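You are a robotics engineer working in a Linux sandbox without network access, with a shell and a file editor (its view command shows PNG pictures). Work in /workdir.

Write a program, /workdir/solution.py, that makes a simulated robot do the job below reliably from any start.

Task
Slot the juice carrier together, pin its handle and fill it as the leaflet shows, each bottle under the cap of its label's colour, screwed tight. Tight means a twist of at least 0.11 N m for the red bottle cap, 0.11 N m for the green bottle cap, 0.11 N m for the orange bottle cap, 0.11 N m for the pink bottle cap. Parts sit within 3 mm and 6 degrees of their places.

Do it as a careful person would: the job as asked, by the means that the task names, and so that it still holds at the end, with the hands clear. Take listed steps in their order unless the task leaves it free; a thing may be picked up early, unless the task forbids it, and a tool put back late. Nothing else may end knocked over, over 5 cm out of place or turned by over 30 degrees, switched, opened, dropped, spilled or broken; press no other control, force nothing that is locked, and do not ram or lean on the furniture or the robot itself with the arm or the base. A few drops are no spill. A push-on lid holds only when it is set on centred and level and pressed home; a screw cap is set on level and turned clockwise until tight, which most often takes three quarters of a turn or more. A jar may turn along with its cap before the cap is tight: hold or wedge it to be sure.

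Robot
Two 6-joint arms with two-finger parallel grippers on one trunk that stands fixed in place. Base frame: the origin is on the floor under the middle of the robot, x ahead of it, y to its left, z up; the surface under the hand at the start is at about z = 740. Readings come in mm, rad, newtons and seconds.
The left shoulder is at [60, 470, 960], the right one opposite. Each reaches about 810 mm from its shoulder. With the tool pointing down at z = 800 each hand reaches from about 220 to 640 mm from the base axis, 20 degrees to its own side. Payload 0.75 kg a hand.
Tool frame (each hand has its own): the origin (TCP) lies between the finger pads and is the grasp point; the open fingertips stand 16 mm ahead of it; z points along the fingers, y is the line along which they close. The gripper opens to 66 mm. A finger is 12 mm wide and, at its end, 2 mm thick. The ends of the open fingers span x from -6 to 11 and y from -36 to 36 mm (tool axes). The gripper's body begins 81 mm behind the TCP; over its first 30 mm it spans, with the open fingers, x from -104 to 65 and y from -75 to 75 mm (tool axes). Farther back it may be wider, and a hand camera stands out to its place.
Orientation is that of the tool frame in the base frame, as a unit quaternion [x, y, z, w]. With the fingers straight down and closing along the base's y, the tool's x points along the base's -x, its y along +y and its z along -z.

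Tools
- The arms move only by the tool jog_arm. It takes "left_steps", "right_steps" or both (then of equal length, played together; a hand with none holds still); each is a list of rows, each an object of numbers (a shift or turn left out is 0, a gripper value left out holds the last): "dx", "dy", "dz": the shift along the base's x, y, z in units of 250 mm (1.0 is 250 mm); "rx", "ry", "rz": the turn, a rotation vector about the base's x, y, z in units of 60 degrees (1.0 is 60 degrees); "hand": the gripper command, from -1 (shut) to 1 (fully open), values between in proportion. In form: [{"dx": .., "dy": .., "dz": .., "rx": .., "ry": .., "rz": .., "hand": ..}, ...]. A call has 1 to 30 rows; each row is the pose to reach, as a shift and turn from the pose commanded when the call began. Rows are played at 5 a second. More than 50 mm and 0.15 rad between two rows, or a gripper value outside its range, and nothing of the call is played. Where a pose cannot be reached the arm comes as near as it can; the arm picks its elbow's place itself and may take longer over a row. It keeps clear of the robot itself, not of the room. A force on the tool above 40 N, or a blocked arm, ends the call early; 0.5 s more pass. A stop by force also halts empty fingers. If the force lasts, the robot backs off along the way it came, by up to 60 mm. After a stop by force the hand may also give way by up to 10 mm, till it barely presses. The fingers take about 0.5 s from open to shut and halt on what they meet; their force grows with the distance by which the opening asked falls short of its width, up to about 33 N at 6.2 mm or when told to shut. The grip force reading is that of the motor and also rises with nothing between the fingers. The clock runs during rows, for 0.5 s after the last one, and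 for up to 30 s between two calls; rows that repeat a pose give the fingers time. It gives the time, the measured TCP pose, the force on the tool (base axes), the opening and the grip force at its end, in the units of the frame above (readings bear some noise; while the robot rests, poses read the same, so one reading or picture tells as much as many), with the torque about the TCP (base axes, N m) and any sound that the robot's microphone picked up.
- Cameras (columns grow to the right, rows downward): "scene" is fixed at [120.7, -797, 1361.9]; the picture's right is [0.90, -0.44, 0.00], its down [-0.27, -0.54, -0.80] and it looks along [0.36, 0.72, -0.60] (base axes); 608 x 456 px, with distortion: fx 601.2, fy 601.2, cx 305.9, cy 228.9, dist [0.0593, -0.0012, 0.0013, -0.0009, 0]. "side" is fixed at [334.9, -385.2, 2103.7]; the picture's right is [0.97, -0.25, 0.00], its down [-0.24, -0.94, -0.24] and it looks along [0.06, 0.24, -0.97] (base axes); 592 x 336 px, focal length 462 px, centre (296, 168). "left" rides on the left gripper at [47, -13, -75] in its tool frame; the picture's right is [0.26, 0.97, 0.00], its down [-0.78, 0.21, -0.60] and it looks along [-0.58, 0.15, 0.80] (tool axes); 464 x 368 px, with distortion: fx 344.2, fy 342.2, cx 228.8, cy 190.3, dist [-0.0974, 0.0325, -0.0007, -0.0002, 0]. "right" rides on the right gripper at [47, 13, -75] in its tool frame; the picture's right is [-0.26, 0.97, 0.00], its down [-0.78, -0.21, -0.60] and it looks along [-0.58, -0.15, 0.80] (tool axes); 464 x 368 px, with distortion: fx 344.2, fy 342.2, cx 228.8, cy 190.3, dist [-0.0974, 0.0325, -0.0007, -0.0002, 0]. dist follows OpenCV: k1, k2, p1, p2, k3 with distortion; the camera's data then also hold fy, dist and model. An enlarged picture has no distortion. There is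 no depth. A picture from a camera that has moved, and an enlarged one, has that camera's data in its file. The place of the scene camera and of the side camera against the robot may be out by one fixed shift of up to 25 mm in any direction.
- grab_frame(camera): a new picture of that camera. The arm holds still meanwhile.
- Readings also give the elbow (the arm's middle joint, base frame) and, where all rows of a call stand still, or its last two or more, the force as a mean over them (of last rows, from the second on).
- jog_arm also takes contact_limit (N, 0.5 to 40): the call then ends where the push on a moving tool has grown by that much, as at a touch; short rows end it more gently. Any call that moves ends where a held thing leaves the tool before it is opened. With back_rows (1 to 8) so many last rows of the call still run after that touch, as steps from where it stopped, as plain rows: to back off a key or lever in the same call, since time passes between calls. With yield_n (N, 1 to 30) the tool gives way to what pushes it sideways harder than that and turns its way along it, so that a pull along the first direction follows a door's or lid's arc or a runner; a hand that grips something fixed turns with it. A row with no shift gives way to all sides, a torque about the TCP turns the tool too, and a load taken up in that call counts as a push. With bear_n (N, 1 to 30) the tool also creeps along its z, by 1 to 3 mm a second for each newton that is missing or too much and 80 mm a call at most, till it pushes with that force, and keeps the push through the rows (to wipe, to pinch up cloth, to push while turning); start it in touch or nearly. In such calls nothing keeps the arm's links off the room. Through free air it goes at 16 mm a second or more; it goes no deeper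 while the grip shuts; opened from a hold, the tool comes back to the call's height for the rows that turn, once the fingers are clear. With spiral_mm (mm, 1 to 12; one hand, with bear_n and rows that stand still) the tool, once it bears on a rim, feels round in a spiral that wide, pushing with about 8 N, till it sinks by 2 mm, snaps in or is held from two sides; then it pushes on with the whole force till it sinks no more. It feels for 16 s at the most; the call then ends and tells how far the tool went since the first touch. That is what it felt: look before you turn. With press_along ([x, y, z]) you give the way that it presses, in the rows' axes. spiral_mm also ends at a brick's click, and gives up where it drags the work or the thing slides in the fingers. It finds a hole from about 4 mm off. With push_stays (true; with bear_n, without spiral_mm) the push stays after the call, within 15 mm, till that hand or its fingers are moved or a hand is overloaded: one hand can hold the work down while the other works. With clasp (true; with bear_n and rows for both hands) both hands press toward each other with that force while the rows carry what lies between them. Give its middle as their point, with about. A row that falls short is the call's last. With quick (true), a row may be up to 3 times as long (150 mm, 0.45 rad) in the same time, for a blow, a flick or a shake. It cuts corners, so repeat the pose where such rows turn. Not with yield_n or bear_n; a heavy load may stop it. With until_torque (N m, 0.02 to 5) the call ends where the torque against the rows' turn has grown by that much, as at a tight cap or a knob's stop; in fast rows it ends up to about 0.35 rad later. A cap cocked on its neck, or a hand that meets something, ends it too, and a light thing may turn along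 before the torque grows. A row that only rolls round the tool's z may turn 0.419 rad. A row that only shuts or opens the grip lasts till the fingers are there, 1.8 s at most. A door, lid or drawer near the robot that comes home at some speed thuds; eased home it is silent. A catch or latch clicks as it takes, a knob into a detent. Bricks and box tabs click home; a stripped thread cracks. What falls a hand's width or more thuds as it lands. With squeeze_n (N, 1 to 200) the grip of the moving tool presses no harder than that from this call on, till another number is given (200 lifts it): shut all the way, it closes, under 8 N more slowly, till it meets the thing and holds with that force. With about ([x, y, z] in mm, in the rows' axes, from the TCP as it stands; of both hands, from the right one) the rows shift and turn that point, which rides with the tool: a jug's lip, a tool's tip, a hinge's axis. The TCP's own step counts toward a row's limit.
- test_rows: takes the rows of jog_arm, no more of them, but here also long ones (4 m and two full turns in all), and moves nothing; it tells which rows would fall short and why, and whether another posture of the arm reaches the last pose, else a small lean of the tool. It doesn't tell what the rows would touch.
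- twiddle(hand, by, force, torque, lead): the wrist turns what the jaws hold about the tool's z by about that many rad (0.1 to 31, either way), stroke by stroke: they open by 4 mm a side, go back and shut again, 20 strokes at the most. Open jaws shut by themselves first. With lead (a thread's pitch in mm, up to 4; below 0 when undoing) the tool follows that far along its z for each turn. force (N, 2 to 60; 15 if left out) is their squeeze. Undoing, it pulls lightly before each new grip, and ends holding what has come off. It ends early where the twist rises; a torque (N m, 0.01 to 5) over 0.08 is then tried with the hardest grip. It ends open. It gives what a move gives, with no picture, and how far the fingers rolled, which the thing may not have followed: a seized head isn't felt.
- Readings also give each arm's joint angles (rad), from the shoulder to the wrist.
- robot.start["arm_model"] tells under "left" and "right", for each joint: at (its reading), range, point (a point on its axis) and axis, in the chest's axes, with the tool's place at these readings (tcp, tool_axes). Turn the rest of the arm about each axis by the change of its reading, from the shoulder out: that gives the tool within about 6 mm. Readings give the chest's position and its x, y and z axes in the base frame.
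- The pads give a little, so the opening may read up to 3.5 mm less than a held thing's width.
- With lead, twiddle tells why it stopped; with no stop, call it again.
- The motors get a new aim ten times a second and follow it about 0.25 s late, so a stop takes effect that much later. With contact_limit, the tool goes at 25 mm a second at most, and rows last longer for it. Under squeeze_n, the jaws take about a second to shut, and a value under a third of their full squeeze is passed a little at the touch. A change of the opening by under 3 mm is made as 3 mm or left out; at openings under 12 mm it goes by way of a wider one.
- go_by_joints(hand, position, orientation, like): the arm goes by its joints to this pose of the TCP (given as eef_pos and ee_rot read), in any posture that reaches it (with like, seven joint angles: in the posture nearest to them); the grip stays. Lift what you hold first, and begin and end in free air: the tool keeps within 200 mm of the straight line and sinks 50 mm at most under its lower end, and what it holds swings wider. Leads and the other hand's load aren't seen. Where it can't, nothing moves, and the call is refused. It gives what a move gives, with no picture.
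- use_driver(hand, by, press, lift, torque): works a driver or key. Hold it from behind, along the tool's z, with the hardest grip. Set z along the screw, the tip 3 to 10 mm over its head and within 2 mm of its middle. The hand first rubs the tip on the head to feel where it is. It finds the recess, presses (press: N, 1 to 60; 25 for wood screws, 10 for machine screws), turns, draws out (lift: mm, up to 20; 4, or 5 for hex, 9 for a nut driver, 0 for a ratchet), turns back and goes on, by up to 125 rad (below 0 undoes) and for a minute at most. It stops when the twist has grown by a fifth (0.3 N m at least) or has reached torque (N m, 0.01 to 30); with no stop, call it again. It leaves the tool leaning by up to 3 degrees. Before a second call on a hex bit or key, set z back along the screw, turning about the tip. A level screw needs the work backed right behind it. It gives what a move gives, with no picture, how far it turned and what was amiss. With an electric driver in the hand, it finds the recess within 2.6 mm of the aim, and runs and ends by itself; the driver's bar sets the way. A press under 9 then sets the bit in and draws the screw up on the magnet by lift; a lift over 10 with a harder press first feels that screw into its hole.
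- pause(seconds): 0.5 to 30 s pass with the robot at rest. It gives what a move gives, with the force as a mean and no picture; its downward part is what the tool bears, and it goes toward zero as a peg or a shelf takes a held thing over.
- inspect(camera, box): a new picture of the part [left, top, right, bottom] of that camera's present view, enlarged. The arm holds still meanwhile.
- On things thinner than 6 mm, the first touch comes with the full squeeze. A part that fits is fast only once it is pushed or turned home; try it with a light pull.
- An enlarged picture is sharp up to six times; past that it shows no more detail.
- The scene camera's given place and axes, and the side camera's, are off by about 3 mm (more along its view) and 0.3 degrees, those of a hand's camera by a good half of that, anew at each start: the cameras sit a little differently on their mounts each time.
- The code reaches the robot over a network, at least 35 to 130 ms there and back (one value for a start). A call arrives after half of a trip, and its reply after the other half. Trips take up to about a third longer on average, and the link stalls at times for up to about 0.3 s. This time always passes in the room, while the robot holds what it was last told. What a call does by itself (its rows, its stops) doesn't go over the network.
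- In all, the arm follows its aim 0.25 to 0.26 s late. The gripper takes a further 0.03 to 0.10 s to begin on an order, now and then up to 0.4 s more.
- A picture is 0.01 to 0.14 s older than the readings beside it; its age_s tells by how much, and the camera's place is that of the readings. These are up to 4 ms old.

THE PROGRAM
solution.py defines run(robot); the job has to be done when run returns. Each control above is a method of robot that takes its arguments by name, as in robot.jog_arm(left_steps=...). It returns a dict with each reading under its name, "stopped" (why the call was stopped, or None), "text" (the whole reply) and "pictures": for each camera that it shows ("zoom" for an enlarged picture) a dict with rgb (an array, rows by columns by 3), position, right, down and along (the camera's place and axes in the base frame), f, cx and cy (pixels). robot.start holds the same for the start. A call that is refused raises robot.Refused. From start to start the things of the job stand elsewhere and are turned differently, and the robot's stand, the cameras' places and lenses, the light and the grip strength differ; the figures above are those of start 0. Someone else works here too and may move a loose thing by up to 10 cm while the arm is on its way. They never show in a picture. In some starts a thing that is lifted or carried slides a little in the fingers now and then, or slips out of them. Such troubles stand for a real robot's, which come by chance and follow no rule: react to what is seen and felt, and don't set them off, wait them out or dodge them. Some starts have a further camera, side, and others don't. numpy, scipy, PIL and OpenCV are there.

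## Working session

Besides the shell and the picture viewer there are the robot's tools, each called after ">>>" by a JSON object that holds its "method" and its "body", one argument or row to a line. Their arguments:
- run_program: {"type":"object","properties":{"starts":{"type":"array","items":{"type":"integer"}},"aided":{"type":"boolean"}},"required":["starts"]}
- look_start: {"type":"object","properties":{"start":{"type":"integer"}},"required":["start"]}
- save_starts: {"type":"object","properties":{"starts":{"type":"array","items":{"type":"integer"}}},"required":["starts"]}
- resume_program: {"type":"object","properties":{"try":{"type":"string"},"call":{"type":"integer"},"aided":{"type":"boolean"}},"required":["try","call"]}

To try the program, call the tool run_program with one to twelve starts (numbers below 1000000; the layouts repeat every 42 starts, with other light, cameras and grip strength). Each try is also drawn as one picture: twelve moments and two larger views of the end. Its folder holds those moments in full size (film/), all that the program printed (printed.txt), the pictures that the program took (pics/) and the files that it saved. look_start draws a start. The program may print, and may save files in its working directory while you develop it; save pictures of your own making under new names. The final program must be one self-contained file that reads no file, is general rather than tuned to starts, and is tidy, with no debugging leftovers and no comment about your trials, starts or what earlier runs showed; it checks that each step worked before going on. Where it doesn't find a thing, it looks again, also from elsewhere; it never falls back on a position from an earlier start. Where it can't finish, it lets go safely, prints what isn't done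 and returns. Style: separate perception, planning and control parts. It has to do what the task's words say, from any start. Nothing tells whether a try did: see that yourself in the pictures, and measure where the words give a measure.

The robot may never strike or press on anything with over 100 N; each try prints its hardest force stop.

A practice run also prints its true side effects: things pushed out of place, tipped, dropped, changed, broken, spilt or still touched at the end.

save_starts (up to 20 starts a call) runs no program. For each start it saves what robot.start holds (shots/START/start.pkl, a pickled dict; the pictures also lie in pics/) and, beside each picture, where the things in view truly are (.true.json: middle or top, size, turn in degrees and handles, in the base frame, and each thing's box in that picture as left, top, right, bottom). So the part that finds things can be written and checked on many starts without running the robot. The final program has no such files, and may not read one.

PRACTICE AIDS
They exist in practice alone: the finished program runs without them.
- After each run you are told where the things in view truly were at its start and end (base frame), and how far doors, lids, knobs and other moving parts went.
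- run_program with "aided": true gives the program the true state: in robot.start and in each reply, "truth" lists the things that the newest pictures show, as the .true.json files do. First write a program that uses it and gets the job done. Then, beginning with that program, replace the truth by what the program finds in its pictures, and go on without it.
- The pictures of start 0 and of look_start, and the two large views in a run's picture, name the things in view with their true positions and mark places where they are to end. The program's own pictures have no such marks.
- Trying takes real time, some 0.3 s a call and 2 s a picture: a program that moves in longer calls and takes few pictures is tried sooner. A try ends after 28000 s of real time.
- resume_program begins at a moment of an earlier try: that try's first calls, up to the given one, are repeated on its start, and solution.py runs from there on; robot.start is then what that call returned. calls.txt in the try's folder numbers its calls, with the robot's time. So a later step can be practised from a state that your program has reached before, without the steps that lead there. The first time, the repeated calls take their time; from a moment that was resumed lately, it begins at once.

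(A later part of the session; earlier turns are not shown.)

```bash
cd /workdir && sed -n 1,400p src/e_plan.py
```

```text
from d_find import *
# ======================================================================== planning

PAD = 2.0               # tool x of the middle of the finger pads
TIP = 16.0              # tool z of the fingertips
APPROACH = 45.0         # length of the last straight stretch to a grasp
ROOM = 5.0              # what the hand keeps between itself and loose things
BLOCKED = 4.0           # cost of having to move a loose thing out of the way
FOREARM = 38.0          # radius of the forearm
THICKNESS = {'cross': 6, 'side': 6, 'handle': 6, 'pin': 16, 'bottle': 26, 'cap': 30}


class Scene:
    """What stands on the table, as last seen."""

    def __init__(self, things, front, left):
        self.things, self.front, self.left = things, front, left
        # Only as far as the things of the job stand is the table known to be bare.
        self.right = min(thing.T[1, 3] for thing in things if thing.kind not in ('stranger', 'leaflet')) - 20
        self.carrier = things[0]
        self.cargo, self.pinned = [], []

    def only(self, things):
        """The same table with other things on it."""
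        scene = copy.copy(self)
        scene.things = things
        return scene

    def all(self, *kinds):
        return [thing for thing in self.things if thing.kind in kinds]

    def fixed(self, but=()):
        return solids([thing for thing in self.things if not thing.loose], but)

    def loose(self, but=()):
        return [thing for thing in self.things if thing.loose and thing not in but]

    def solids(self, but=()):
        return solids(self.things, but)

    def move_carrier(self, T):
        for thing in self.cargo:
            thing.T = T @ inv(self.carrier.T) @ thing.T
        self.carrier.T = T

    def move(self, thing, T):
        if thing is self.carrier:
            self.move_carrier(T)
        thing.T = T

    def load(self, thing):
        """Notes that a thing is now in the carrier and goes where that goes."""
        thing.loose = False
        self.cargo.append(thing)

    def unload(self, thing):
        thing.loose = thing.kind in LOOSE
        self.cargo = [other for other in self.cargo if other is not thing]

    def build_in(self, thing, place):
        """Makes a thing that is home a part of the carrier."""
        self.things.remove(thing)
        self.cargo.remove(thing)
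        self.carrier.shape = self.carrier.shape.plus(thing.shape, place)

    def pins_left(self):
        return [pin for pin in self.all('pin') if pin not in self.pinned]

    def first(self, kind, colour=None):
        return next(thing for thing in self.things if (thing.kind, thing.colour) == (kind, colour))


def clearance(parts, poses, obstacles, enough=20.0):
    """Least distance from obstacles of solids that ride at each of the poses, up to enough."""
    shape, poses = poses.shape[:-2], poses.reshape(-1, 4, 4)
    R, p = poses[:, :3, :3], poses[:, :3, 3]
    least = np.full(len(poses), float(enough))
    for part in parts:
        centres = R @ part.centre + p
        for obstacle in obstacles:
            near = np.flatnonzero((obstacle.distance(centres) < part.radius + enough) & (least > -3))
            if not len(near):
                continue
            normals = obstacle.planes[:, :3] @ R[near]
            offsets = (p[near] @ obstacle.planes[:, :3].T + obstacle.planes[:, 3])[..., None]
            close = (normals @ part.corners.T + offsets).min(2).max(1) < least[near]
            near, normals, offsets = near[close], normals[close], offsets[close]
            edges = (normals @ part.points.T + offsets).max(1).min(1) - part.growth
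            corners = part.distance((obstacle.corners - p[near, None]) @ R[near]).min(1) - obstacle.growth
            least[near] = np.minimum(least[near], np.minimum(edges, corners))
    return least.reshape(shape)


def height_of(parts, poses):
    """How far the lowest corner of the solids is above the table."""
    return np.min([(poses[..., 2, :3] @ part.corners.T).min(-1) - part.growth for part in parts], 0) \
        + poses[..., 2, 3] - TABLE


def risk(chain, poses, width, fixed, loose):
    """Cost of having the gripper at each pose: strain, narrow gaps, and loose things in the way."""
    parts = gripper(width)
    cost = np.where(height_of(parts, poses) > 1, chain.strain(poses), np.inf)
    ok = np.isfinite(cost)
    room, elbow_room = clearance(parts, poses[ok], fixed, 12), clearance(parts, poses[ok], loose, 15)
    forearm = chain.forearm(poses[ok])
    low = forearm[..., 2].min(0) < TABLE + DECK + HANDLE_TOP + FOREARM + 10
    for hull in fixed if low.any() else []:
        room[low] = np.minimum(room[low], hull.distance(forearm[:, low]).min(0) - FOREARM)
    cost[ok] += np.where(room > -1, 2 * np.exp(-room / 2.5), np.inf)
    cost[ok] += BLOCKED * np.exp((ROOM - elbow_room).clip(None, 0) / 2.5)
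    return cost


def in_the_way(sweeps, things):
    """The things that the hand comes too near to; a sweep is an opening of the fingers and a row of tool poses."""
    return [thing for thing in things
            if any(clearance(gripper(width), poses, thing.hulls(), ROOM).min() < ROOM for width, poses in sweeps)]


def swept_by(sweeps):
    return [hull.moved(T) for width, poses in sweeps for hull in gripper(width) for T in poses[::max(2, len(poses) // 4)]]


def grip_at(point, tilt, flip, beyond, azimuth=0.0):
    """Tool pose, in a thing's frame, with the pads on a point and the fingertips somewhat beyond it."""
    return shift(point) @ pointing(azimuth, tilt * DEG, flip * np.pi) @ shift(-PAD, 0, beyond - TIP)


def grips(kind):
    """The ways to hold a kind of thing, and their costs.

    The fingers close along the thing's y.  A pin whose head cannot be reached so is taken by its shaft or its ends.
    """
    points, tilts, beyond = {
        'cross': ([(s, 0, WALL - 9) for s in (-26, 26)], (0, 10, 20, 30, 40), 9),
        'side': ([(s, 0, WALL - 7) for s in (-32, -25, -18)], (0, 15, 25, 30, 35, 40), 7),
        'handle': ([(s, 0, HANDLE_TOP - 9) for s in (-22, 0)], (0, 15, 30, 45), 12),
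        'pin': ([(0, 0, 2)], (-30, -15, 0, 15, 30), 5),
        'bottle': ([(0, 0, BOTTLE_TOP - 7)], (0, 12, 20, 28, 36, 45), 6),
        'cap': ([(0, 0, 10)], (0, 12, 20, 28, 36), 5)}[kind]
    options = [(*option, beyond, 0, 0) for option in itertools.product(points, tilts, (0, 1))]
    far = {'pin': (-50, -45, -40, 40, 45, 50), 'bottle': (55, 60), 'cap': (41, 46, 50)}.get(kind, ())
    options += [(points[0], tilt, 0, beyond, 0, 0) for tilt in far]
    if kind == 'pin':
        options += [((PIN_SHAFT, 0, .5), tilt, 0, 3.5, 0, 1) for tilt in far[:3]]
        options += [((PIN_SHAFT / 2, 0, 1), tilt, 0, 3.5, way * np.pi / 2, 1.2)
                    for way in (-1, 1) for tilt in (28, *far[3:])]
    return (np.array([grip_at(*option[:-1]) for option in options]),
            np.array([(tilt / 42) ** 2 + (point[0] / 70) ** 2 + .15 * flip + extra
                      for point, tilt, flip, *_, extra in options]))


def pads_of(grips):
    """Where the pads bear on a thing."""
    return (grips @ [PAD, 0, TIP - 4, 1])[..., :3]


def span_of(kind, grip):
    """How far apart a thing keeps the fingers in a grip."""
    if kind == 'pin' and abs(grip[0, 1]) > .7:
        return PIN_HEAD + PIN_SHAFT
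    return 6 if kind == 'pin' and pads_of(grip)[0] > PIN_SHAFT / 2 + 4 else THICKNESS[kind]


def likenesses(kind):
    """The turns about its upright axis that leave a thing the same."""
    count = 16 if kind in ROUND else 1 if kind == 'pin' else 2
    return np.array([spin(Z * 2 * np.pi * k / count) for k in range(count)])


class Berth:
    """Where a thing is to go and the way there.

    Stations are (distance, pose of the thing against its goal), from the goal outward.
    The thing may be let go at the first few of them.  Nearer than the mouth, it may touch.
    """

    def __init__(self, goals, stations, stops=1, mouth=0.0, costs=0.0):
        self.goals, self.costs = np.reshape(goals, (-1, 4, 4)), np.ravel(costs)
        self.distances, self.offsets = np.array([d for d, _ in stations]), np.array([T for _, T in stations])
        self.stops, self.mouth = stops, mouth
        self.grips = None           # the only grips that will do, where it matters

    @staticmethod
    def from_above(goals, heights, **options):
        return Berth(goals, [(height, shift(0, 0, height)) for height in heights], **options)

    def offset(self, distance):
        k = np.clip(np.searchsorted(self.distances, distance) - 1, 0, len(self.distances) - 2)
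        near, far = self.distances[k:k + 2]
        return between(self.offsets[k], self.offsets[k + 1], (distance - near) / (far - near))


def berth_for(kind, host, place):
    """The berth of a part at its place in the carrier, or of a cap on its bottle; these keep off the handle."""
    goal = host @ place
    if kind == 'pin':
        goal = goal @ shift(-PIN_SHORT, 0, 0) @ rolled(place, PIN_ROLL)
        berth = Berth(goal, [(d, shift(-d, 0, 0)) for d in (0, 7, 14, 23)], mouth=PIN_SHAFT - PIN_SHORT)
        berth.grips = PIN_GRIP[None], np.zeros(1)
        return berth
    mouth = 8 if kind in ('cross', 'cap') else WALL
    if kind in ROUND:
        stations = [(height, shift(0, 0, height)) for height in (0, mouth / 2, mouth, mouth + 8)]
        return Berth(goal, stations + [(mouth + 20, shift(-12, 0, mouth + 20))], mouth=mouth)
    heights = {'side': (0, 6, 12, 17, 30, 45)}.get(kind, (0, mouth / 2, mouth)) + (mouth + 13,)
    return Berth.from_above(goal, heights, stops=4 if kind == 'side' else 1, mouth=mouth)


Transfer = collections.namedtuple('Transfer', 'cost side grip likeness opening lean goal turn short sweeps')


def approaches(kind, span):
    """Openings of the fingers round a thing, leans of the hand, and their costs.

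    A lean, which is a rotation vector, keeps the hand off the thing's neighbours or lets it reach farther.
    """
    plain = [(span + play, np.zeros(3), cost) for play, cost in ((16, 0), (10, .15), (6, .4))]
    leans = {('side', 6): [(12, 6 * X, .7)],
             ('pin', 16): [(28, 12 * X, .8), (28, 24 * X, 1.4), (32, 15 * Z, .7), (34, 28 * Z, 1.2), (34, 36 * Z, 2.2)],
             ('pin', 6): [(20, 15 * Z, .7), (24, 30 * Z, 1.2), (28, 42 * Z, 1.8)],
             ('pin', PIN_HEAD + PIN_SHAFT): [(span + 14, 9 * Z, .9)],
             ('bottle', span): [(span + 12, 8 * Z, .3)], ('cap', span): [(span + 12, 8 * Z, .3)]}.get((kind, span), [])
    return plain + [(width, way * lean * DEG, cost) for width, lean, cost in leans for way in (-1, 1)]


def leant(kind, grips, lean):
    """Grips with the hand leant about the upper edge of a side board, or about the spot where it takes a thing."""
    pivots = pads_of(grips) * X * (kind == 'pin') + Z * (WALL - 10) * (kind == 'side')
    grips = spin(lean) @ grips
    grips[..., :3, 3] += pivots - pivots @ rot(lean).T + Z * 7 * abs(lean[0]) * (kind == 'pin')
    return grips


def pick_path(tools):
    return np.array([tools @ shift(0, 0, -back) for back in (0, 15, 30, APPROACH)] + [shift(0, 0, 25) @ tools])


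def pick_costs(scene, chain, thing, holds):
    """For each likeness of a thing and each grip: the cost of taking it, and the approach for that."""
    frames, chain = (thing.T @ likenesses(thing.kind))[:, None], chain.stretched() if thing.loose else chain
    fixed, loose = scene.fixed([thing]), solids(scene.loose([thing]))
    spans = np.array([span_of(thing.kind, hold) for hold in holds])
    least, ways = np.zeros((len(frames), len(holds))), np.zeros((len(frames), len(holds)), int)
    for span in set(spans):
        costs = [risk(chain, pick_path(frames @ leant(thing.kind, holds[spans == span], lean)), width, fixed, loose)
                 .max(0) + extra for width, lean, extra in approaches(thing.kind, span)]
        least[:, spans == span], ways[:, spans == span] = np.min(costs, 0), np.argmin(costs, 0)
    return least, ways


def ease(scene, chains, thing):
    """The least cost of taking a thing."""
    holds, costs = grips(thing.kind)
    return min((pick_costs(scene, chain, thing, holds)[0] + costs).min() for chain in chains.values())


def plan_transfer(scene, chains, thing, berth, held=None):
    """The best way to take a thing to a berth in one grip, which may be one that holds it already; or None."""
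    holds, hold_costs = berth.grips or grips(thing.kind) if held is None else (held[None], np.zeros(1))
    turns = likenesses(thing.kind)
    stations = (berth.goals[:, None] @ berth.offsets[:, None, None] @ turns).reshape(len(berth.offsets), -1, 4, 4)
    goal_costs = np.repeat(berth.costs + np.zeros(len(berth.goals)), len(turns))
    fixed, loose = scene.fixed([thing]), scene.loose([thing])
    best = None
    for side, chain in chains.items():
        picks, ways = pick_costs(scene, chain, thing, holds) if held is None else np.zeros((2, 1, 1), int)
        for g in np.argsort(picks.min(0) + hold_costs):
            k = picks[:, g].argmin()
            if not picks[k, g] + hold_costs[g] < (best.cost if best else np.inf):
                break
            path, span = stations @ holds[g], span_of(thing.kind, holds[g])
            carrying, release = risk(chain, path, span, fixed, solids(loose)), span + 6
            costs = np.maximum(np.maximum.accumulate(carrying[::-1])[::-1][:berth.stops],
                               risk(chain, pick_path(path[:berth.stops])[:3], release, fixed, solids(loose)).max(0))
            costs = costs + .05 * berth.distances[:berth.stops, None] + goal_costs
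            stop, j = np.unravel_index(costs.argmin(), costs.shape)
            cost = picks[k, g] + hold_costs[g] + costs[stop, j]
            if cost < (best.cost if best else np.inf):
                opening, lean, _ = approaches(thing.kind, span)[ways[k, g]]
                tool = thing.T @ turns[k] @ leant(thing.kind, holds[g], lean)
                sweeps = [(opening, pick_path(tool)), (release, path[stop:, j]), (release, pick_path(path[stop, j]))]
                best = Transfer(cost, side, holds[g], turns[k], opening, lean, berth.goals[j // len(turns)],
                                turns[j % len(turns)], berth.distances[stop], sweeps)
    return best


def free_places(scene, thing, keep_out, sweeps):
    """Places (x, y, yaw) on bare parts of the table for a loose thing, its poses there, and the room to spare."""
    is_pin = thing.kind == 'pin'
    yaws = np.arange(12 if is_pin else 1) * 30 * DEG
    places = grid((scene.front + 40, 700), (scene.right, scene.left - 45), 14, yaws)
    poses = np.array([flat(*place, TABLE + 8 * is_pin) for place in places])
    middles = (poses @ [12 * is_pin, 0, 0, 1])[:, :3] * [1, 1, 0]
    room = np.full(len(places), np.inf)
    for hulls, spare in [(keep_out, 10)] + [(other.hulls(), 18) for other in scene.things if other is not thing]:
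        for hull in hulls:
            tall = 18 * (hull.corners[:, 2].max() > TABLE + 45) + 10 * (thing.kind == 'bottle')
            for z in (10, 45):
                room = np.minimum(room, hull.distance(middles + (TABLE + z) * Z) - 20 - spare - tall)
    for hull in swept_by(sweeps):
        for z in np.arange(10, thing.shape.corners[:, 2].max() + 15, 20):
            room = np.minimum(room, hull.distance(middles + (TABLE + z) * Z) - 38)
    return places[room > 0], poses[room > 0], room[room > 0]


def plan_parking(scene, chains, thing, takers, keep_out=(), sweeps=(), grip=None, count=10):
    """A berth on bare parts of the table from where one of the takers can fetch a thing with ease."""
    places, poses, room = free_places(scene, thing, keep_out, sweeps)
    (holds, hold_costs), turns = grips(thing.kind), likenesses(thing.kind)[::2]
    fixed, loose, width = scene.fixed([thing]), solids(scene.loose([thing])), THICKNESS[thing.kind] + 10
    fetches = poses[:, None] @ turns @ (holds[4] if grip is None else grip)
    taking = np.min([chains[side].strain(fetches).min(1) for side in takers], 0)
    costs = taking + np.exp(-room / 20) + np.linalg.norm(poses[:, :3, 3] - thing.T[:3, 3], axis=1) / 600
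    rows = np.flatnonzero(np.isfinite(costs))
    giving = []
    for chain in chains.values():
        picks = pick_costs(scene, chain, thing, holds)[0].min(0) + hold_costs
        for g in np.flatnonzero(np.isfinite(picks)):
            giving += [(chain, hold, picks[g], picks[g] + chain.strain(poses[rows] @ hold)) for hold in turns @ holds[g]]
    if not giving or not len(rows):
        return None
    guesses = np.array([guess for *_, guess in giving])
    order = np.argsort(costs[rows] + guesses.min(0))[:400]
    rows, choices = rows[order], guesses.argmin(0)[order]
    costs = costs[rows] - taking[rows]
    costs += np.min([risk(chains[side], fetches[rows], width, fixed + list(keep_out), loose).min(1) for side in takers], 0)
    for choice in set(choices):
        chain, hold, pick, _ = giving[choice]
        path = pick_path(poses[rows[choices == choice]] @ hold)
        costs[choices == choice] += pick + risk(chain, path, width, fixed, loose).max(0)
    found = peaks(places[rows], 1 / costs, 0, 20, count)
    goals = [flat(*place, poses[0, 2, 3]) for place, _ in found]
    return goals and Berth.from_above(goals, (0, 15, 35), costs=[.5 / score for _, score in found])


Reach = collections.namedtuple('Reach', 'cost side choice sweeps')


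def plan_reach(scene, chains, paths, widths, costs, but=()):
    """The best of several ways, each a row of tool poses with the fingers that wide, and its arm; or None."""
    fixed, loose, best = scene.fixed(but), scene.loose(but), None
    for side, chain in chains.items():
        totals = costs + np.max([risk(chain, paths[:, k], width, fixed, solids(loose))
                                 for k, width in enumerate(widths)], 0)
        if totals.min() < (best.cost if best else np.inf):
            best = Reach(totals.min(), side, totals.argmin(), [(max(widths), paths[totals.argmin()])])
    return best


def tap_paths(board):
    """Ways to bring the shut fingertips down on the higher end of a board."""
    x = 26 * np.sign(board.T[2, 0] + 1e-9) * (board.kind == 'cross' or abs(board.T[2, 0]) > DEG)
    top = apply(board.T, [x, 0, HANDLE_TOP if board.kind == 'handle' else WALL])
    options = list(itertools.product((-1, 1), (0, 15, 30), (0, 1)))
    tools = np.array([grip_at(top, tilt, flip, 0, yaw_of(board.T) + way * np.pi / 2) for way, tilt, flip in options])
    return (np.array([[shift(0, 0, height) @ tool for height in (40, 15, 0)] for tool in tools]),
            np.array([(tilt / 25) ** 2 for _, tilt, _ in options]))


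# ------------------------------------------------------------------------ pins

PIN_SHORT = 13.0        # how far a pin still sticks out when the hand lets it go
PIN_ROLL = 19 * DEG     # the roll that keeps the fingers clear of the boards meanwhile
PIN_GRIP = grip_at((-2, 0, 3), 10, 0, 5)
PIN_SPAN = 2 * FORK_Y + PIN_HEAD        # over the fork and the head of a pin that is home
SQUEEZES = [(20, 0), (30, 0), (42, 0), (30, 1), (42, 1)]       # tilt and flip of the tool


def rolled(place, angle):
    """A roll of a pin that leans the hand on it away from the middle of the carrier."""
    return spin(X * np.sign(place[0, 3]) * angle)


def squeezing(place, choice, middle, above):
    """Tool pose against the carrier with the fingers astride fork and pin, their tips above its axis."""
    tilt, flip = SQUEEZES[choice]
    return grip_at((place[0, 3], middle, PIN_Z), tilt, flip, -above, np.pi * (place[0, 3] > 0))


def squeeze_paths(place):
    """Ways to squeeze a pin home, against the carrier: paths, widths and costs."""
    paths = [[squeezing(place, choice, middle, above) for middle, above in ((-18, APPROACH), (-18, 20), (-18, 0), (-10, 4))]
             for choice in range(len(SQUEEZES))]
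    return np.array(paths), (66, 66, 66, 52), np.array([(tilt / 45) ** 2 + .15 * flip for tilt, flip in SQUEEZES])


def square_paths(place):
    """The way to roll a pin that is home by its head, against the carrier: paths, widths and costs."""
    path = [place @ rolled(place, roll) @ grip_at((-2, 0, 5), 10, 0, 3) @ shift(0, 0, -back)
            for roll, back in ((PIN_ROLL, APPROACH), (PIN_ROLL, 15), (PIN_ROLL, 0), (2 * DEG, 0), (2 * DEG, 20))]
    return np.array([path]), (24, 24, 24, 17, 17), np.zeros(1)


# ------------------------------------------------------------------------ caps

Stroke = collections.namedtuple('Stroke', 'cost side rim top start sweep')
CAP_SET = BOTTLE_TOP - 8        # height of a cap's rim above its bottle's foot when it is set on
CAP_DOWN = BOTTLE_TOP - 10.5    # and when it is screwed down
```

```bash
cd /workdir && sed -n 400,740p src/e_plan.py
```

```text
CAP_DOWN = BOTTLE_TOP - 10.5    # and when it is screwed down
THREAD = 2.75 / (2 * np.pi)     # mm that it sinks per rad
RIM_OPENING, TOP_OPENING = 37.0, 22.0


def rim_grip(tilt, flip):
    return grip_at((0, 0, 8), tilt, flip, 8)


def top_grip(tilt, flip):
    """The lower corners of the fingertips on a cap's top."""
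    return grip_at((4, 0, CAP_TOP + 6 * np.sin(tilt * DEG)), tilt, flip, 0)


def rocked(grip, angle):
    """A grip on a cap's top with its left fingertip raised and its right one lowered."""
    return shift(0, 0, CAP_TOP) @ spin(X * angle) @ shift(0, 0, -CAP_TOP) @ grip


def plan_strokes(scene, chains, bottle, cap):
    """The grips and the clockwise sweep with which a cap is best screwed down in its cell, or None."""
    step = 5 * DEG
    yaws = np.arange(72) * -step
    frames = np.array([flat(*bottle.T[:2, 3], yaw, bottle.T[2, 3] + CAP_DOWN) for yaw in yaws])
    fixed, loose = scene.fixed([bottle, cap]), solids(scene.loose([bottle, cap]))
    best = None
    for side, tilt, flip in itertools.product(chains, (16, 22, 28, 34), (0, 1)):
        tools = frames @ rim_grip(tilt, flip)
        costs = np.maximum(risk(chains[side], tools, RIM_OPENING, fixed, loose),
                           chains[side].strain(tools @ shift(0, 0, -APPROACH)))
        rolls = chains[side].solve(tools)[:, 5]
        for length in range(4, 15):
            windows = (np.arange(72)[:, None] + np.arange(length + 1)) % 72
            total = costs[windows].max(1) + 12 / length + (tilt / 35) ** 2 + .2 * flip
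            total[~(np.ptp(rolls[windows], axis=1) < 2.5)] = np.inf
            if total.min() < (best.cost if best else np.inf):
                best = Stroke(total.min(), side, rim_grip(tilt, flip), top_grip(tilt, flip), yaws[total.argmin()],
                              length * step)
    return best


# ------------------------------------------------------------------------ where to work

def job_cost(scene, chains, sites, options):
    """For each site, the least cost of a job; an option is (side, tool poses against the carrier, cost)."""
    best = np.full(len(sites), np.inf)
    corners = np.vstack([hull.corners for hull in PALM])
    walls = [thing.hulls()[0] for thing in scene.all('stand', 'leaflet')]
    for side, tools, cost in sorted(options, key=lambda option: option[2]):
        rows = np.flatnonzero(best > cost + .05)
        costs = cost + chains[side].strain(sites[rows, None] @ tools).max(1)
        rows, costs = rows[costs < best[rows]], costs[costs < best[rows]]
        points = np.vstack([apply(T, corners) for T in tools]) @ sites[rows, :3, :3].swapaxes(1, 2)
        room = np.min([wall.distance(points + sites[rows, None, :3, 3]).min(1) for wall in walls], 0)
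        best[rows] = np.minimum(best[rows], costs + np.where(room > 4, 2 * np.exp(-room / 8), np.inf))
    return best


def board_options(scene, chains, board, place):
    holds, costs = grips(board.kind)
    berth = berth_for(board.kind, np.eye(4), place)
    options = []
    for side, chain in chains.items():
        picks = pick_costs(scene, chain, board, holds)[0].min(0) + costs
        options += [(side, berth.goals[0] @ turn @ berth.offsets[[0, -1]] @ holds[g], picks[g] - picks.min())
                    for g in np.argsort(picks)[:10] if np.isfinite(picks[g]) for turn in likenesses(board.kind)]
    return options


def fetching(scene, chains, side, thing):
    """Cost of getting a thing into one hand, to which the other one may have to pass it."""
    grip = PIN_GRIP if thing.kind == 'pin' else grips(thing.kind)[0][6]
    tools = pick_path(thing.T @ likenesses(thing.kind) @ grip)
    if not thing.loose or np.isfinite(chains[side].strain(tools).max(0)).any():
        return 0.0
    return .8 if plan_parking(scene, chains, thing, [side], grip=grip, count=1) else 3.0


def path_options(paths, _, costs):
    return [(side, path, cost - costs.min()) for side in SIDES for path, cost in zip(paths, costs)]


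def pin_options(scene, chains, place):
    """The three jobs at a pin: starting it, squeezing it home, and rolling it square."""
    berth = berth_for('pin', np.eye(4), place)
    jobs = [[(side, berth.goals[0] @ berth.offsets[[0, -1]] @ PIN_GRIP,
              min(fetching(scene, chains, side, pin) for pin in scene.pins_left())) for side in SIDES]]
    return jobs + [path_options(*squeeze_paths(place)), path_options(*square_paths(place))]


def cell_options(scene, chains, colour):
    """The job at a cell: the ends of a stroke on its cap."""
    options = []
    for side in chains:
        handed = sum(fetching(scene, chains, side, scene.first(kind, colour)) for kind in ROUND)
        for tilt, flip in itertools.product((22, 34), (0, 1)):
            ends = [CELLS[colour] @ flat(0, 0, yaw * DEG, CAP_SET + up) @ rim_grip(tilt, flip)
                    for yaw, up in ((-24, 0), (24, 0), (0, 60))]
            options.append((side, np.array(ends), handed + (tilt - 22) / 25 + .2 * flip))
    return options


def jobs_ahead(scene, chains):
    """What is left to do at the carrier, in groups of jobs that are done at one site."""
    boards, groups = scene.all(*BOARDS), []
    if boards:
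        things, jobs = [thing for thing in scene.things if not thing.loose], []
        for board, (_, place) in zip(boards, BOARD_PLACES[-len(boards):]):
            if board not in scene.cargo:
                jobs.append(board_options(scene.only(things), chains, board, place))
            things.remove(board)
        groups.append(jobs)
    groups += [pin_options(scene, chains, place) for place in PIN_PLACES[len(scene.pinned):]]
    filling = [cell_options(scene, chains, colour) for colour in CELLS]
    return groups + [filling + [path_options(*square_paths(place)) for place in PIN_PLACES]]


def footprint(margin):
    return [block((-102 - margin, 102 + margin), (-68 - margin, 68 + margin), (0, 60), 12)]


def site_room(scene, sites):
    """Distance of the carrier at each site from the things that have to stay and from the table's edges."""
    corners = footprint(0)[0].corners @ sites[..., :3, :3].swapaxes(-1, -2) + sites[..., None, :3, 3]
    edges = np.minimum(corners[..., 0].min(-1) - scene.front, scene.left - corners[..., 1].max(-1))
    return np.minimum(edges, clearance(footprint(0), sites, solids(scene.all('rack', 'leaflet', 'stranger')), 30))


def crowding(scene, sites, margin):
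    """For each loose thing, at which sites it would be in the way."""
    return {thing: clearance(footprint(0), sites, thing.hulls(), 80) < (margin if thing.kind == 'bottle' else 10)
            for thing in scene.loose()}


def trapped(scene, chains, site):
    """The loose things that would be hard to take beside the finished carrier at a site."""
    bare = scene.only(scene.all('rack', 'leaflet', 'stranger', 'stand'))
    beside = scene.only(bare.things + [Thing('carrier', site)])
    near = [thing for thing in scene.loose() if clearance(footprint(0), site, thing.hulls(), 90) < 90
            or min(np.linalg.norm((thing.T[:3, 3] - chain.shoulder)[:2]) for chain in chains.values()) > 650]
    return [thing for thing in near if ease(beside, chains, thing) > ease(bare, chains, thing) + 1.2]


def rank_sites(scene, chains, now, later, margin, leave=False, count=8):
    """Some sites for the carrier, the best first; the present one is among them unless it has to be left.

    The jobs of now have to be within reach.  Each group of later jobs had better be, or it costs another move.
    """
    here = scene.carrier.T
    places = grid((scene.front + 75, 560), (-260, 200), 16, yaw_of(here) + np.arange(24) * 15 * DEG)
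    sites = np.array([flat(*place) for place in places])
    sites = np.concatenate([[here], sites[site_room(scene, sites) > 13]])
    costs = np.zeros(len(sites))
    for options in now:
        costs += job_cost(scene, chains, sites, options)
        sites, costs = sites[np.isfinite(costs)], costs[np.isfinite(costs)]
    for group in later:
        extra = np.minimum(sum(job_cost(scene, chains, sites, options) for options in group), 99)
        costs += np.minimum(extra - extra.min(initial=.6 * len(group)), 1.5)
    shifts = np.linalg.norm(sites[:, :3, 3] - here[:3, 3], axis=1)
    turns = np.abs(wrap(np.arctan2(sites[:, 1, 0], sites[:, 0, 0]) - yaw_of(here)))
    moves = 1.3 + shifts / 250 + turns / 1.5 + .7 * sum(crowding(scene, sites, margin).values())
    costs += np.where(shifts + turns > 1e-6, moves, 0)
    ranking = []
    for k in np.argsort(costs):
        if len(ranking) < count and not any(alike(sites[k], site, 30, 20) for site, _ in ranking + [(here, 0)] * leave):
            ranking.append((sites[k], costs[k]))
    stuck = {thing: .7 if np.isfinite(ease(scene, chains, thing)) else 5 for thing in scene.loose()}
    ranking.sort(key=lambda entry: entry[1] + sum(stuck[thing] for thing in trapped(scene, chains, entry[0])))
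    return [site for site, _ in ranking]


Drag = collections.namedtuple('Drag', 'cost side grip opening sites blockers sweeps')


def carrier_grips(scene):
    """Grips on the handle once that is in, or else on a fork: poses against the carrier, costs, and opening."""
    if scene.all('handle'):
        options = list(itertools.product((-FORK_X, FORK_X), range(4), (0, 20, 35, 48), (0, 1)))
        holds = np.array([grip_at((x, 0, FORK_TOP - 11), tilt, flip, 9, k * np.pi / 2) for x, k, tilt, flip in options])
        costs, width = np.array([(tilt / 50) ** 2 + .2 * (k % 2) + .15 * flip for _, k, tilt, flip in options]), 38
    else:
        holds, costs = grips('handle')
        holds, costs = np.concatenate(HANDLE_PLACE @ likenesses('handle')[:, None] @ holds), np.tile(costs, 2)
        width = 20
    room = clearance(gripper(width), pick_path(scene.carrier.T @ holds)[:4], solids([scene.carrier] + scene.cargo))
    return holds[room.min(0) > 1], costs[room.min(0) > 1], width


def drag_ways(here, site):
    """Ways over the table from one site to another, each as poses at most 12 mm and 6 degrees apart."""
    start = np.r_[here[:2, 3], yaw_of(here)]
    change = np.r_[site[:2, 3] - here[:2, 3], wrap(yaw_of(site) - yaw_of(here))]
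    detours = [(0, 0)] + [(r * np.cos(a), r * np.sin(a)) for r in (35, 70) for a in np.arange(8) * np.pi / 4]
    for (first, last), detour in itertools.product(((.5, .5), (0, 0), (1, 1), (.2, .8)), detours):
        vias = [start + np.r_[change[:2] * share + detour, change[2] * turned]
                for share, turned in ((first, .5 * (first == .5)), (last, 1 - .5 * (first == .5)))]
        corners = [start] + vias + [start + change]
        legs = [np.linspace(a, b, int(np.ceil(np.abs((b - a) / [9, 9, .1]).max())) + 1)[1:]
                for a, b in zip(corners, corners[1:])]
        yield np.array([flat(*place) for place in np.vstack([[start]] + legs)])


def plan_drag(scene, chains, site, margin):
    """A drag of the carrier to a site, or as far towards it as one grip goes; None where there is no way."""
    holds, hold_costs, width = carrier_grips(scene)
    ways = []
    for sites in drag_ways(scene.carrier.T, site):
        room = site_room(scene, sites)
        if (room > np.minimum(room[0] - 1 + np.arange(len(sites)), 9)).all():
            passing, ending = crowding(scene, sites, 14), crowding(scene, site, margin)
            blockers = [thing for thing in passing if passing[thing].any() or ending[thing]]
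            ways.append((len(sites) / 25 + .7 * len(blockers), sites, blockers))
    best = None
    fixed, loose = scene.fixed([scene.carrier] + scene.cargo), scene.loose()
    for way_cost, sites, blockers in sorted(ways, key=lambda way: way[0])[:4 * bool(len(holds))]:
        rest = [thing for thing in loose if thing not in blockers]
        for side, chain in chains.items():
            tools = sites[:, None] @ holds
            costs = risk(chain, tools, width, fixed, solids(rest))
            costs[0] = risk(chain, pick_path(tools[0]), width, fixed, solids(rest)).max(0)
            costs[1:][~(np.abs(np.diff(chain.solve(tools), axis=0)).max(-1) < .5)] = np.inf
            undone = 1 - np.arange(len(sites)) / max(len(sites) - 1, 1)
            costs = np.maximum.accumulate(costs) + hold_costs + way_cost + (2 * (undone > 0) + 6 * undone)[:, None]
            costs[:min(4, len(sites) - 1)] = np.inf
            end, g = np.unravel_index(costs.argmin(), costs.shape)
            if costs[end, g] < (best.cost if best else np.inf):
                sweeps = [(width, pick_path(tools[0, g])), (width, tools[:end + 1, g])]
                best = Drag(costs[end, g], side, holds[g], width, sites[:end + 1], blockers + in_the_way(sweeps, rest), sweeps)
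    return best


# ------------------------------------------------------------------------ routes and viewpoints

def raised(chain, q, height):
    """Joints along a straight way of the tool upward, and towards the shoulder if need be."""
    T = chain.tool(q)
    inward = unit((chain.shoulder - T[:3, 3]) * [1, 1, 0])
    shares = np.linspace(0, 1, height // 36 + 2)
    for back in (0, 20, 45, 80):
        tools = np.array([shift(share * (Z * height + inward * back)) @ T for share in shares])
        if np.isfinite(chain.strain(tools[-1])) and np.abs(chain.solve(tools) - q).max() < 1.2:
            return list(chain.solve(tools))
    return [q, q - [0, height / np.linalg.norm((T[:3, 3] - chain.shoulder)[:2]), 0, 0, 0, 0]]


def joint_line(chain, a, b, step):
    """Joint angles from a (left out) to b, with the tool moving by about a step or less between them."""
    sweep = np.abs(b - a) @ [450, 450, 400, 150, 200, 100]
    tools = [chain.tool(q) for q in np.linspace(a, b, int(sweep / 150) + 2)]
    longest = max(max(gap(A, B), 260 * np.linalg.norm(untwist(inv(A) @ B)[3:])) for A, B in zip(tools, tools[1:]))
    return np.linspace(a, b, int(longest * (len(tools) - 1) / step) + 2)[1:]


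def plan_route(chain, start, end, parts, obstacles, rest, upright=None):
    """Corners, in joint angles, of a way that keeps the solids of the hand clear; None if there is none.

    Upright is a direction in the tool's frame that has to stay about so.
    """
    lifts = [(0, 0), (30, 30), (70, 0), (0, 70), (70, 70), (130, 50), (50, 130), (130, 130), (200, 120), (120, 200)]
    ways = [(a, [], b) for a, b in lifts]
    ways += [(h, raised(chain, (start + end) / 2, 2 * h)[-1:], h) for h in (50, 110)]
    ways += [(h, [rest], h) for h in (0, 70, 150)]
    best, best_slack = None, -12
    for up, vias, down in ways:
        corners = [start]
        for q in raised(chain, start, up) + vias + raised(chain, end, down)[::-1]:
            if np.abs(q - corners[-1]).max() > 1e-6:
                corners.append(q)
        line = [start] + [q for a, b in zip(corners, corners[1:]) for q in joint_line(chain, a, b, 14)]
        poses = np.array([chain.tool(q) for q in line])
        if upright is not None and (poses[:, 2, :3] @ upright).min() < np.cos(30 * DEG):
            continue
        room = np.minimum(clearance(parts, poses, obstacles, 22), height_of(parts, poses))
        travel = np.r_[0, np.cumsum(np.linalg.norm(np.diff(poses[:, :3, 3], axis=0), axis=1))]
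        need = np.minimum(np.minimum(room[0] + .15 * travel, room[-1] + .15 * (travel[-1] - travel)) - 1.5, 20)
        slack = (room - need).min()
        if slack >= 0:
            return corners[1:]
        if slack > best_slack and room.min() > min(room[0], room[-1], 5) - 2:
            best, best_slack = corners[1:], slack
    return best


def viewpoints(chain, target, distances, obstacles):
    """Tool poses, well within reach and clear of things, from which the hand's camera sees a point; their strain."""
    outward = np.arctan2(*(target - chain.shoulder)[1::-1])
    poses = np.array([chain.looking_at(target, outward + azimuth * DEG, tilt * DEG, distance, roll * DEG)
                      for azimuth in range(-100, 101, 20) for tilt in (-30, -12, 6, 24, 42)
                      for distance in distances for roll in (-45, 0, 45)])
    poses = poses[(chain.strain(poses) < .9) & (height_of(gripper(66), poses) > 45)]
    poses = poses[clearance(gripper(66), poses, obstacles, 35) >= 35]
    return poses, chain.strain(poses)


def plan_view(chain, target, points, radius, obstacles, sights=()):
    """The tool pose from which most of the points are seen, across the lines of sight that there are already."""
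    poses, strain = viewpoints(chain, target, max(3.2 * radius, 200) * np.array([1, 1.35, 1.8]), obstacles)
    eyes = (poses @ chain.mount)[:, :3, 3]
    near = [hull for hull in obstacles if hull.distance(target) < 450]
    worth = np.exp(-.4 * strain) * np.linalg.norm(eyes - target, axis=1) ** -.4
    for sight in sights:
        worth *= .25 + np.linalg.norm(np.cross(unit(target - eyes), sight), axis=1)
    best, best_worth = None, 0
    for k in np.argsort(-worth)[:120]:
        if worth[k] > best_worth:
            seen = worth[k] * np.mean(~hidden(points, eyes[k], near)) ** 1.5
            if seen > best_worth:
                best, best_worth = poses[k], seen
    return best


def plan_calibration(chain, target, count):
    """Joint angles, as unlike each other as can be, from which the hand's camera sees a point from well above."""
    poses, _ = viewpoints(chain, target, (290, 360, 430), [])
    poses = poses[(height_of(gripper(66), poses) > 185) & (poses[:, 0, 3] < 560)]
    joints, chosen = chain.solve(poses), []
    apart = -np.linalg.norm(joints - joints.mean(0), axis=1)
    while len(chosen) < min(count, len(joints)):
        chosen.append(joints[apart.argmax()])
        apart = np.min([np.linalg.norm((joints - q) * [2, 2, 1.5, 1, 1, .5], axis=1) for q in chosen], 0)
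    return chosen


def takers_of(scene, chains, thing, berth):
    """The arms that reach a berth."""
    holds = (berth.grips or grips(thing.kind))[0]
    tools = (berth.goals[0] @ berth.offsets[[0, -1], None] @ likenesses(thing.kind))[:, :, None] @ holds
    costs = {side: risk(chain, tools, THICKNESS[thing.kind], scene.fixed([thing]), []).max(0).min()
             for side, chain in chains.items()}
    return [side for side in chains if costs[side] < min(costs.values()) + 1]


def plan_rest(chain, eyes):
    """Joint angles of the folded arm that least hide the table from the fixed cameras."""
    points = np.c_[grid((250, 600), (-350, 300), 50)[:, :2], np.full(8 * 14, TABLE + 20)]
    postures = [np.array([waist, -.75, 2.26, 0, 1.41, 0]) for waist in (.4, 0, .8, -.5, 1.2, -1)]
    covered = [sum(hidden(points, eye, arm_solids(chain, q, 66)).sum() for eye in eyes) + 2 * k
               for k, q in enumerate(postures)]
    return postures[np.argmin(covered)]
```

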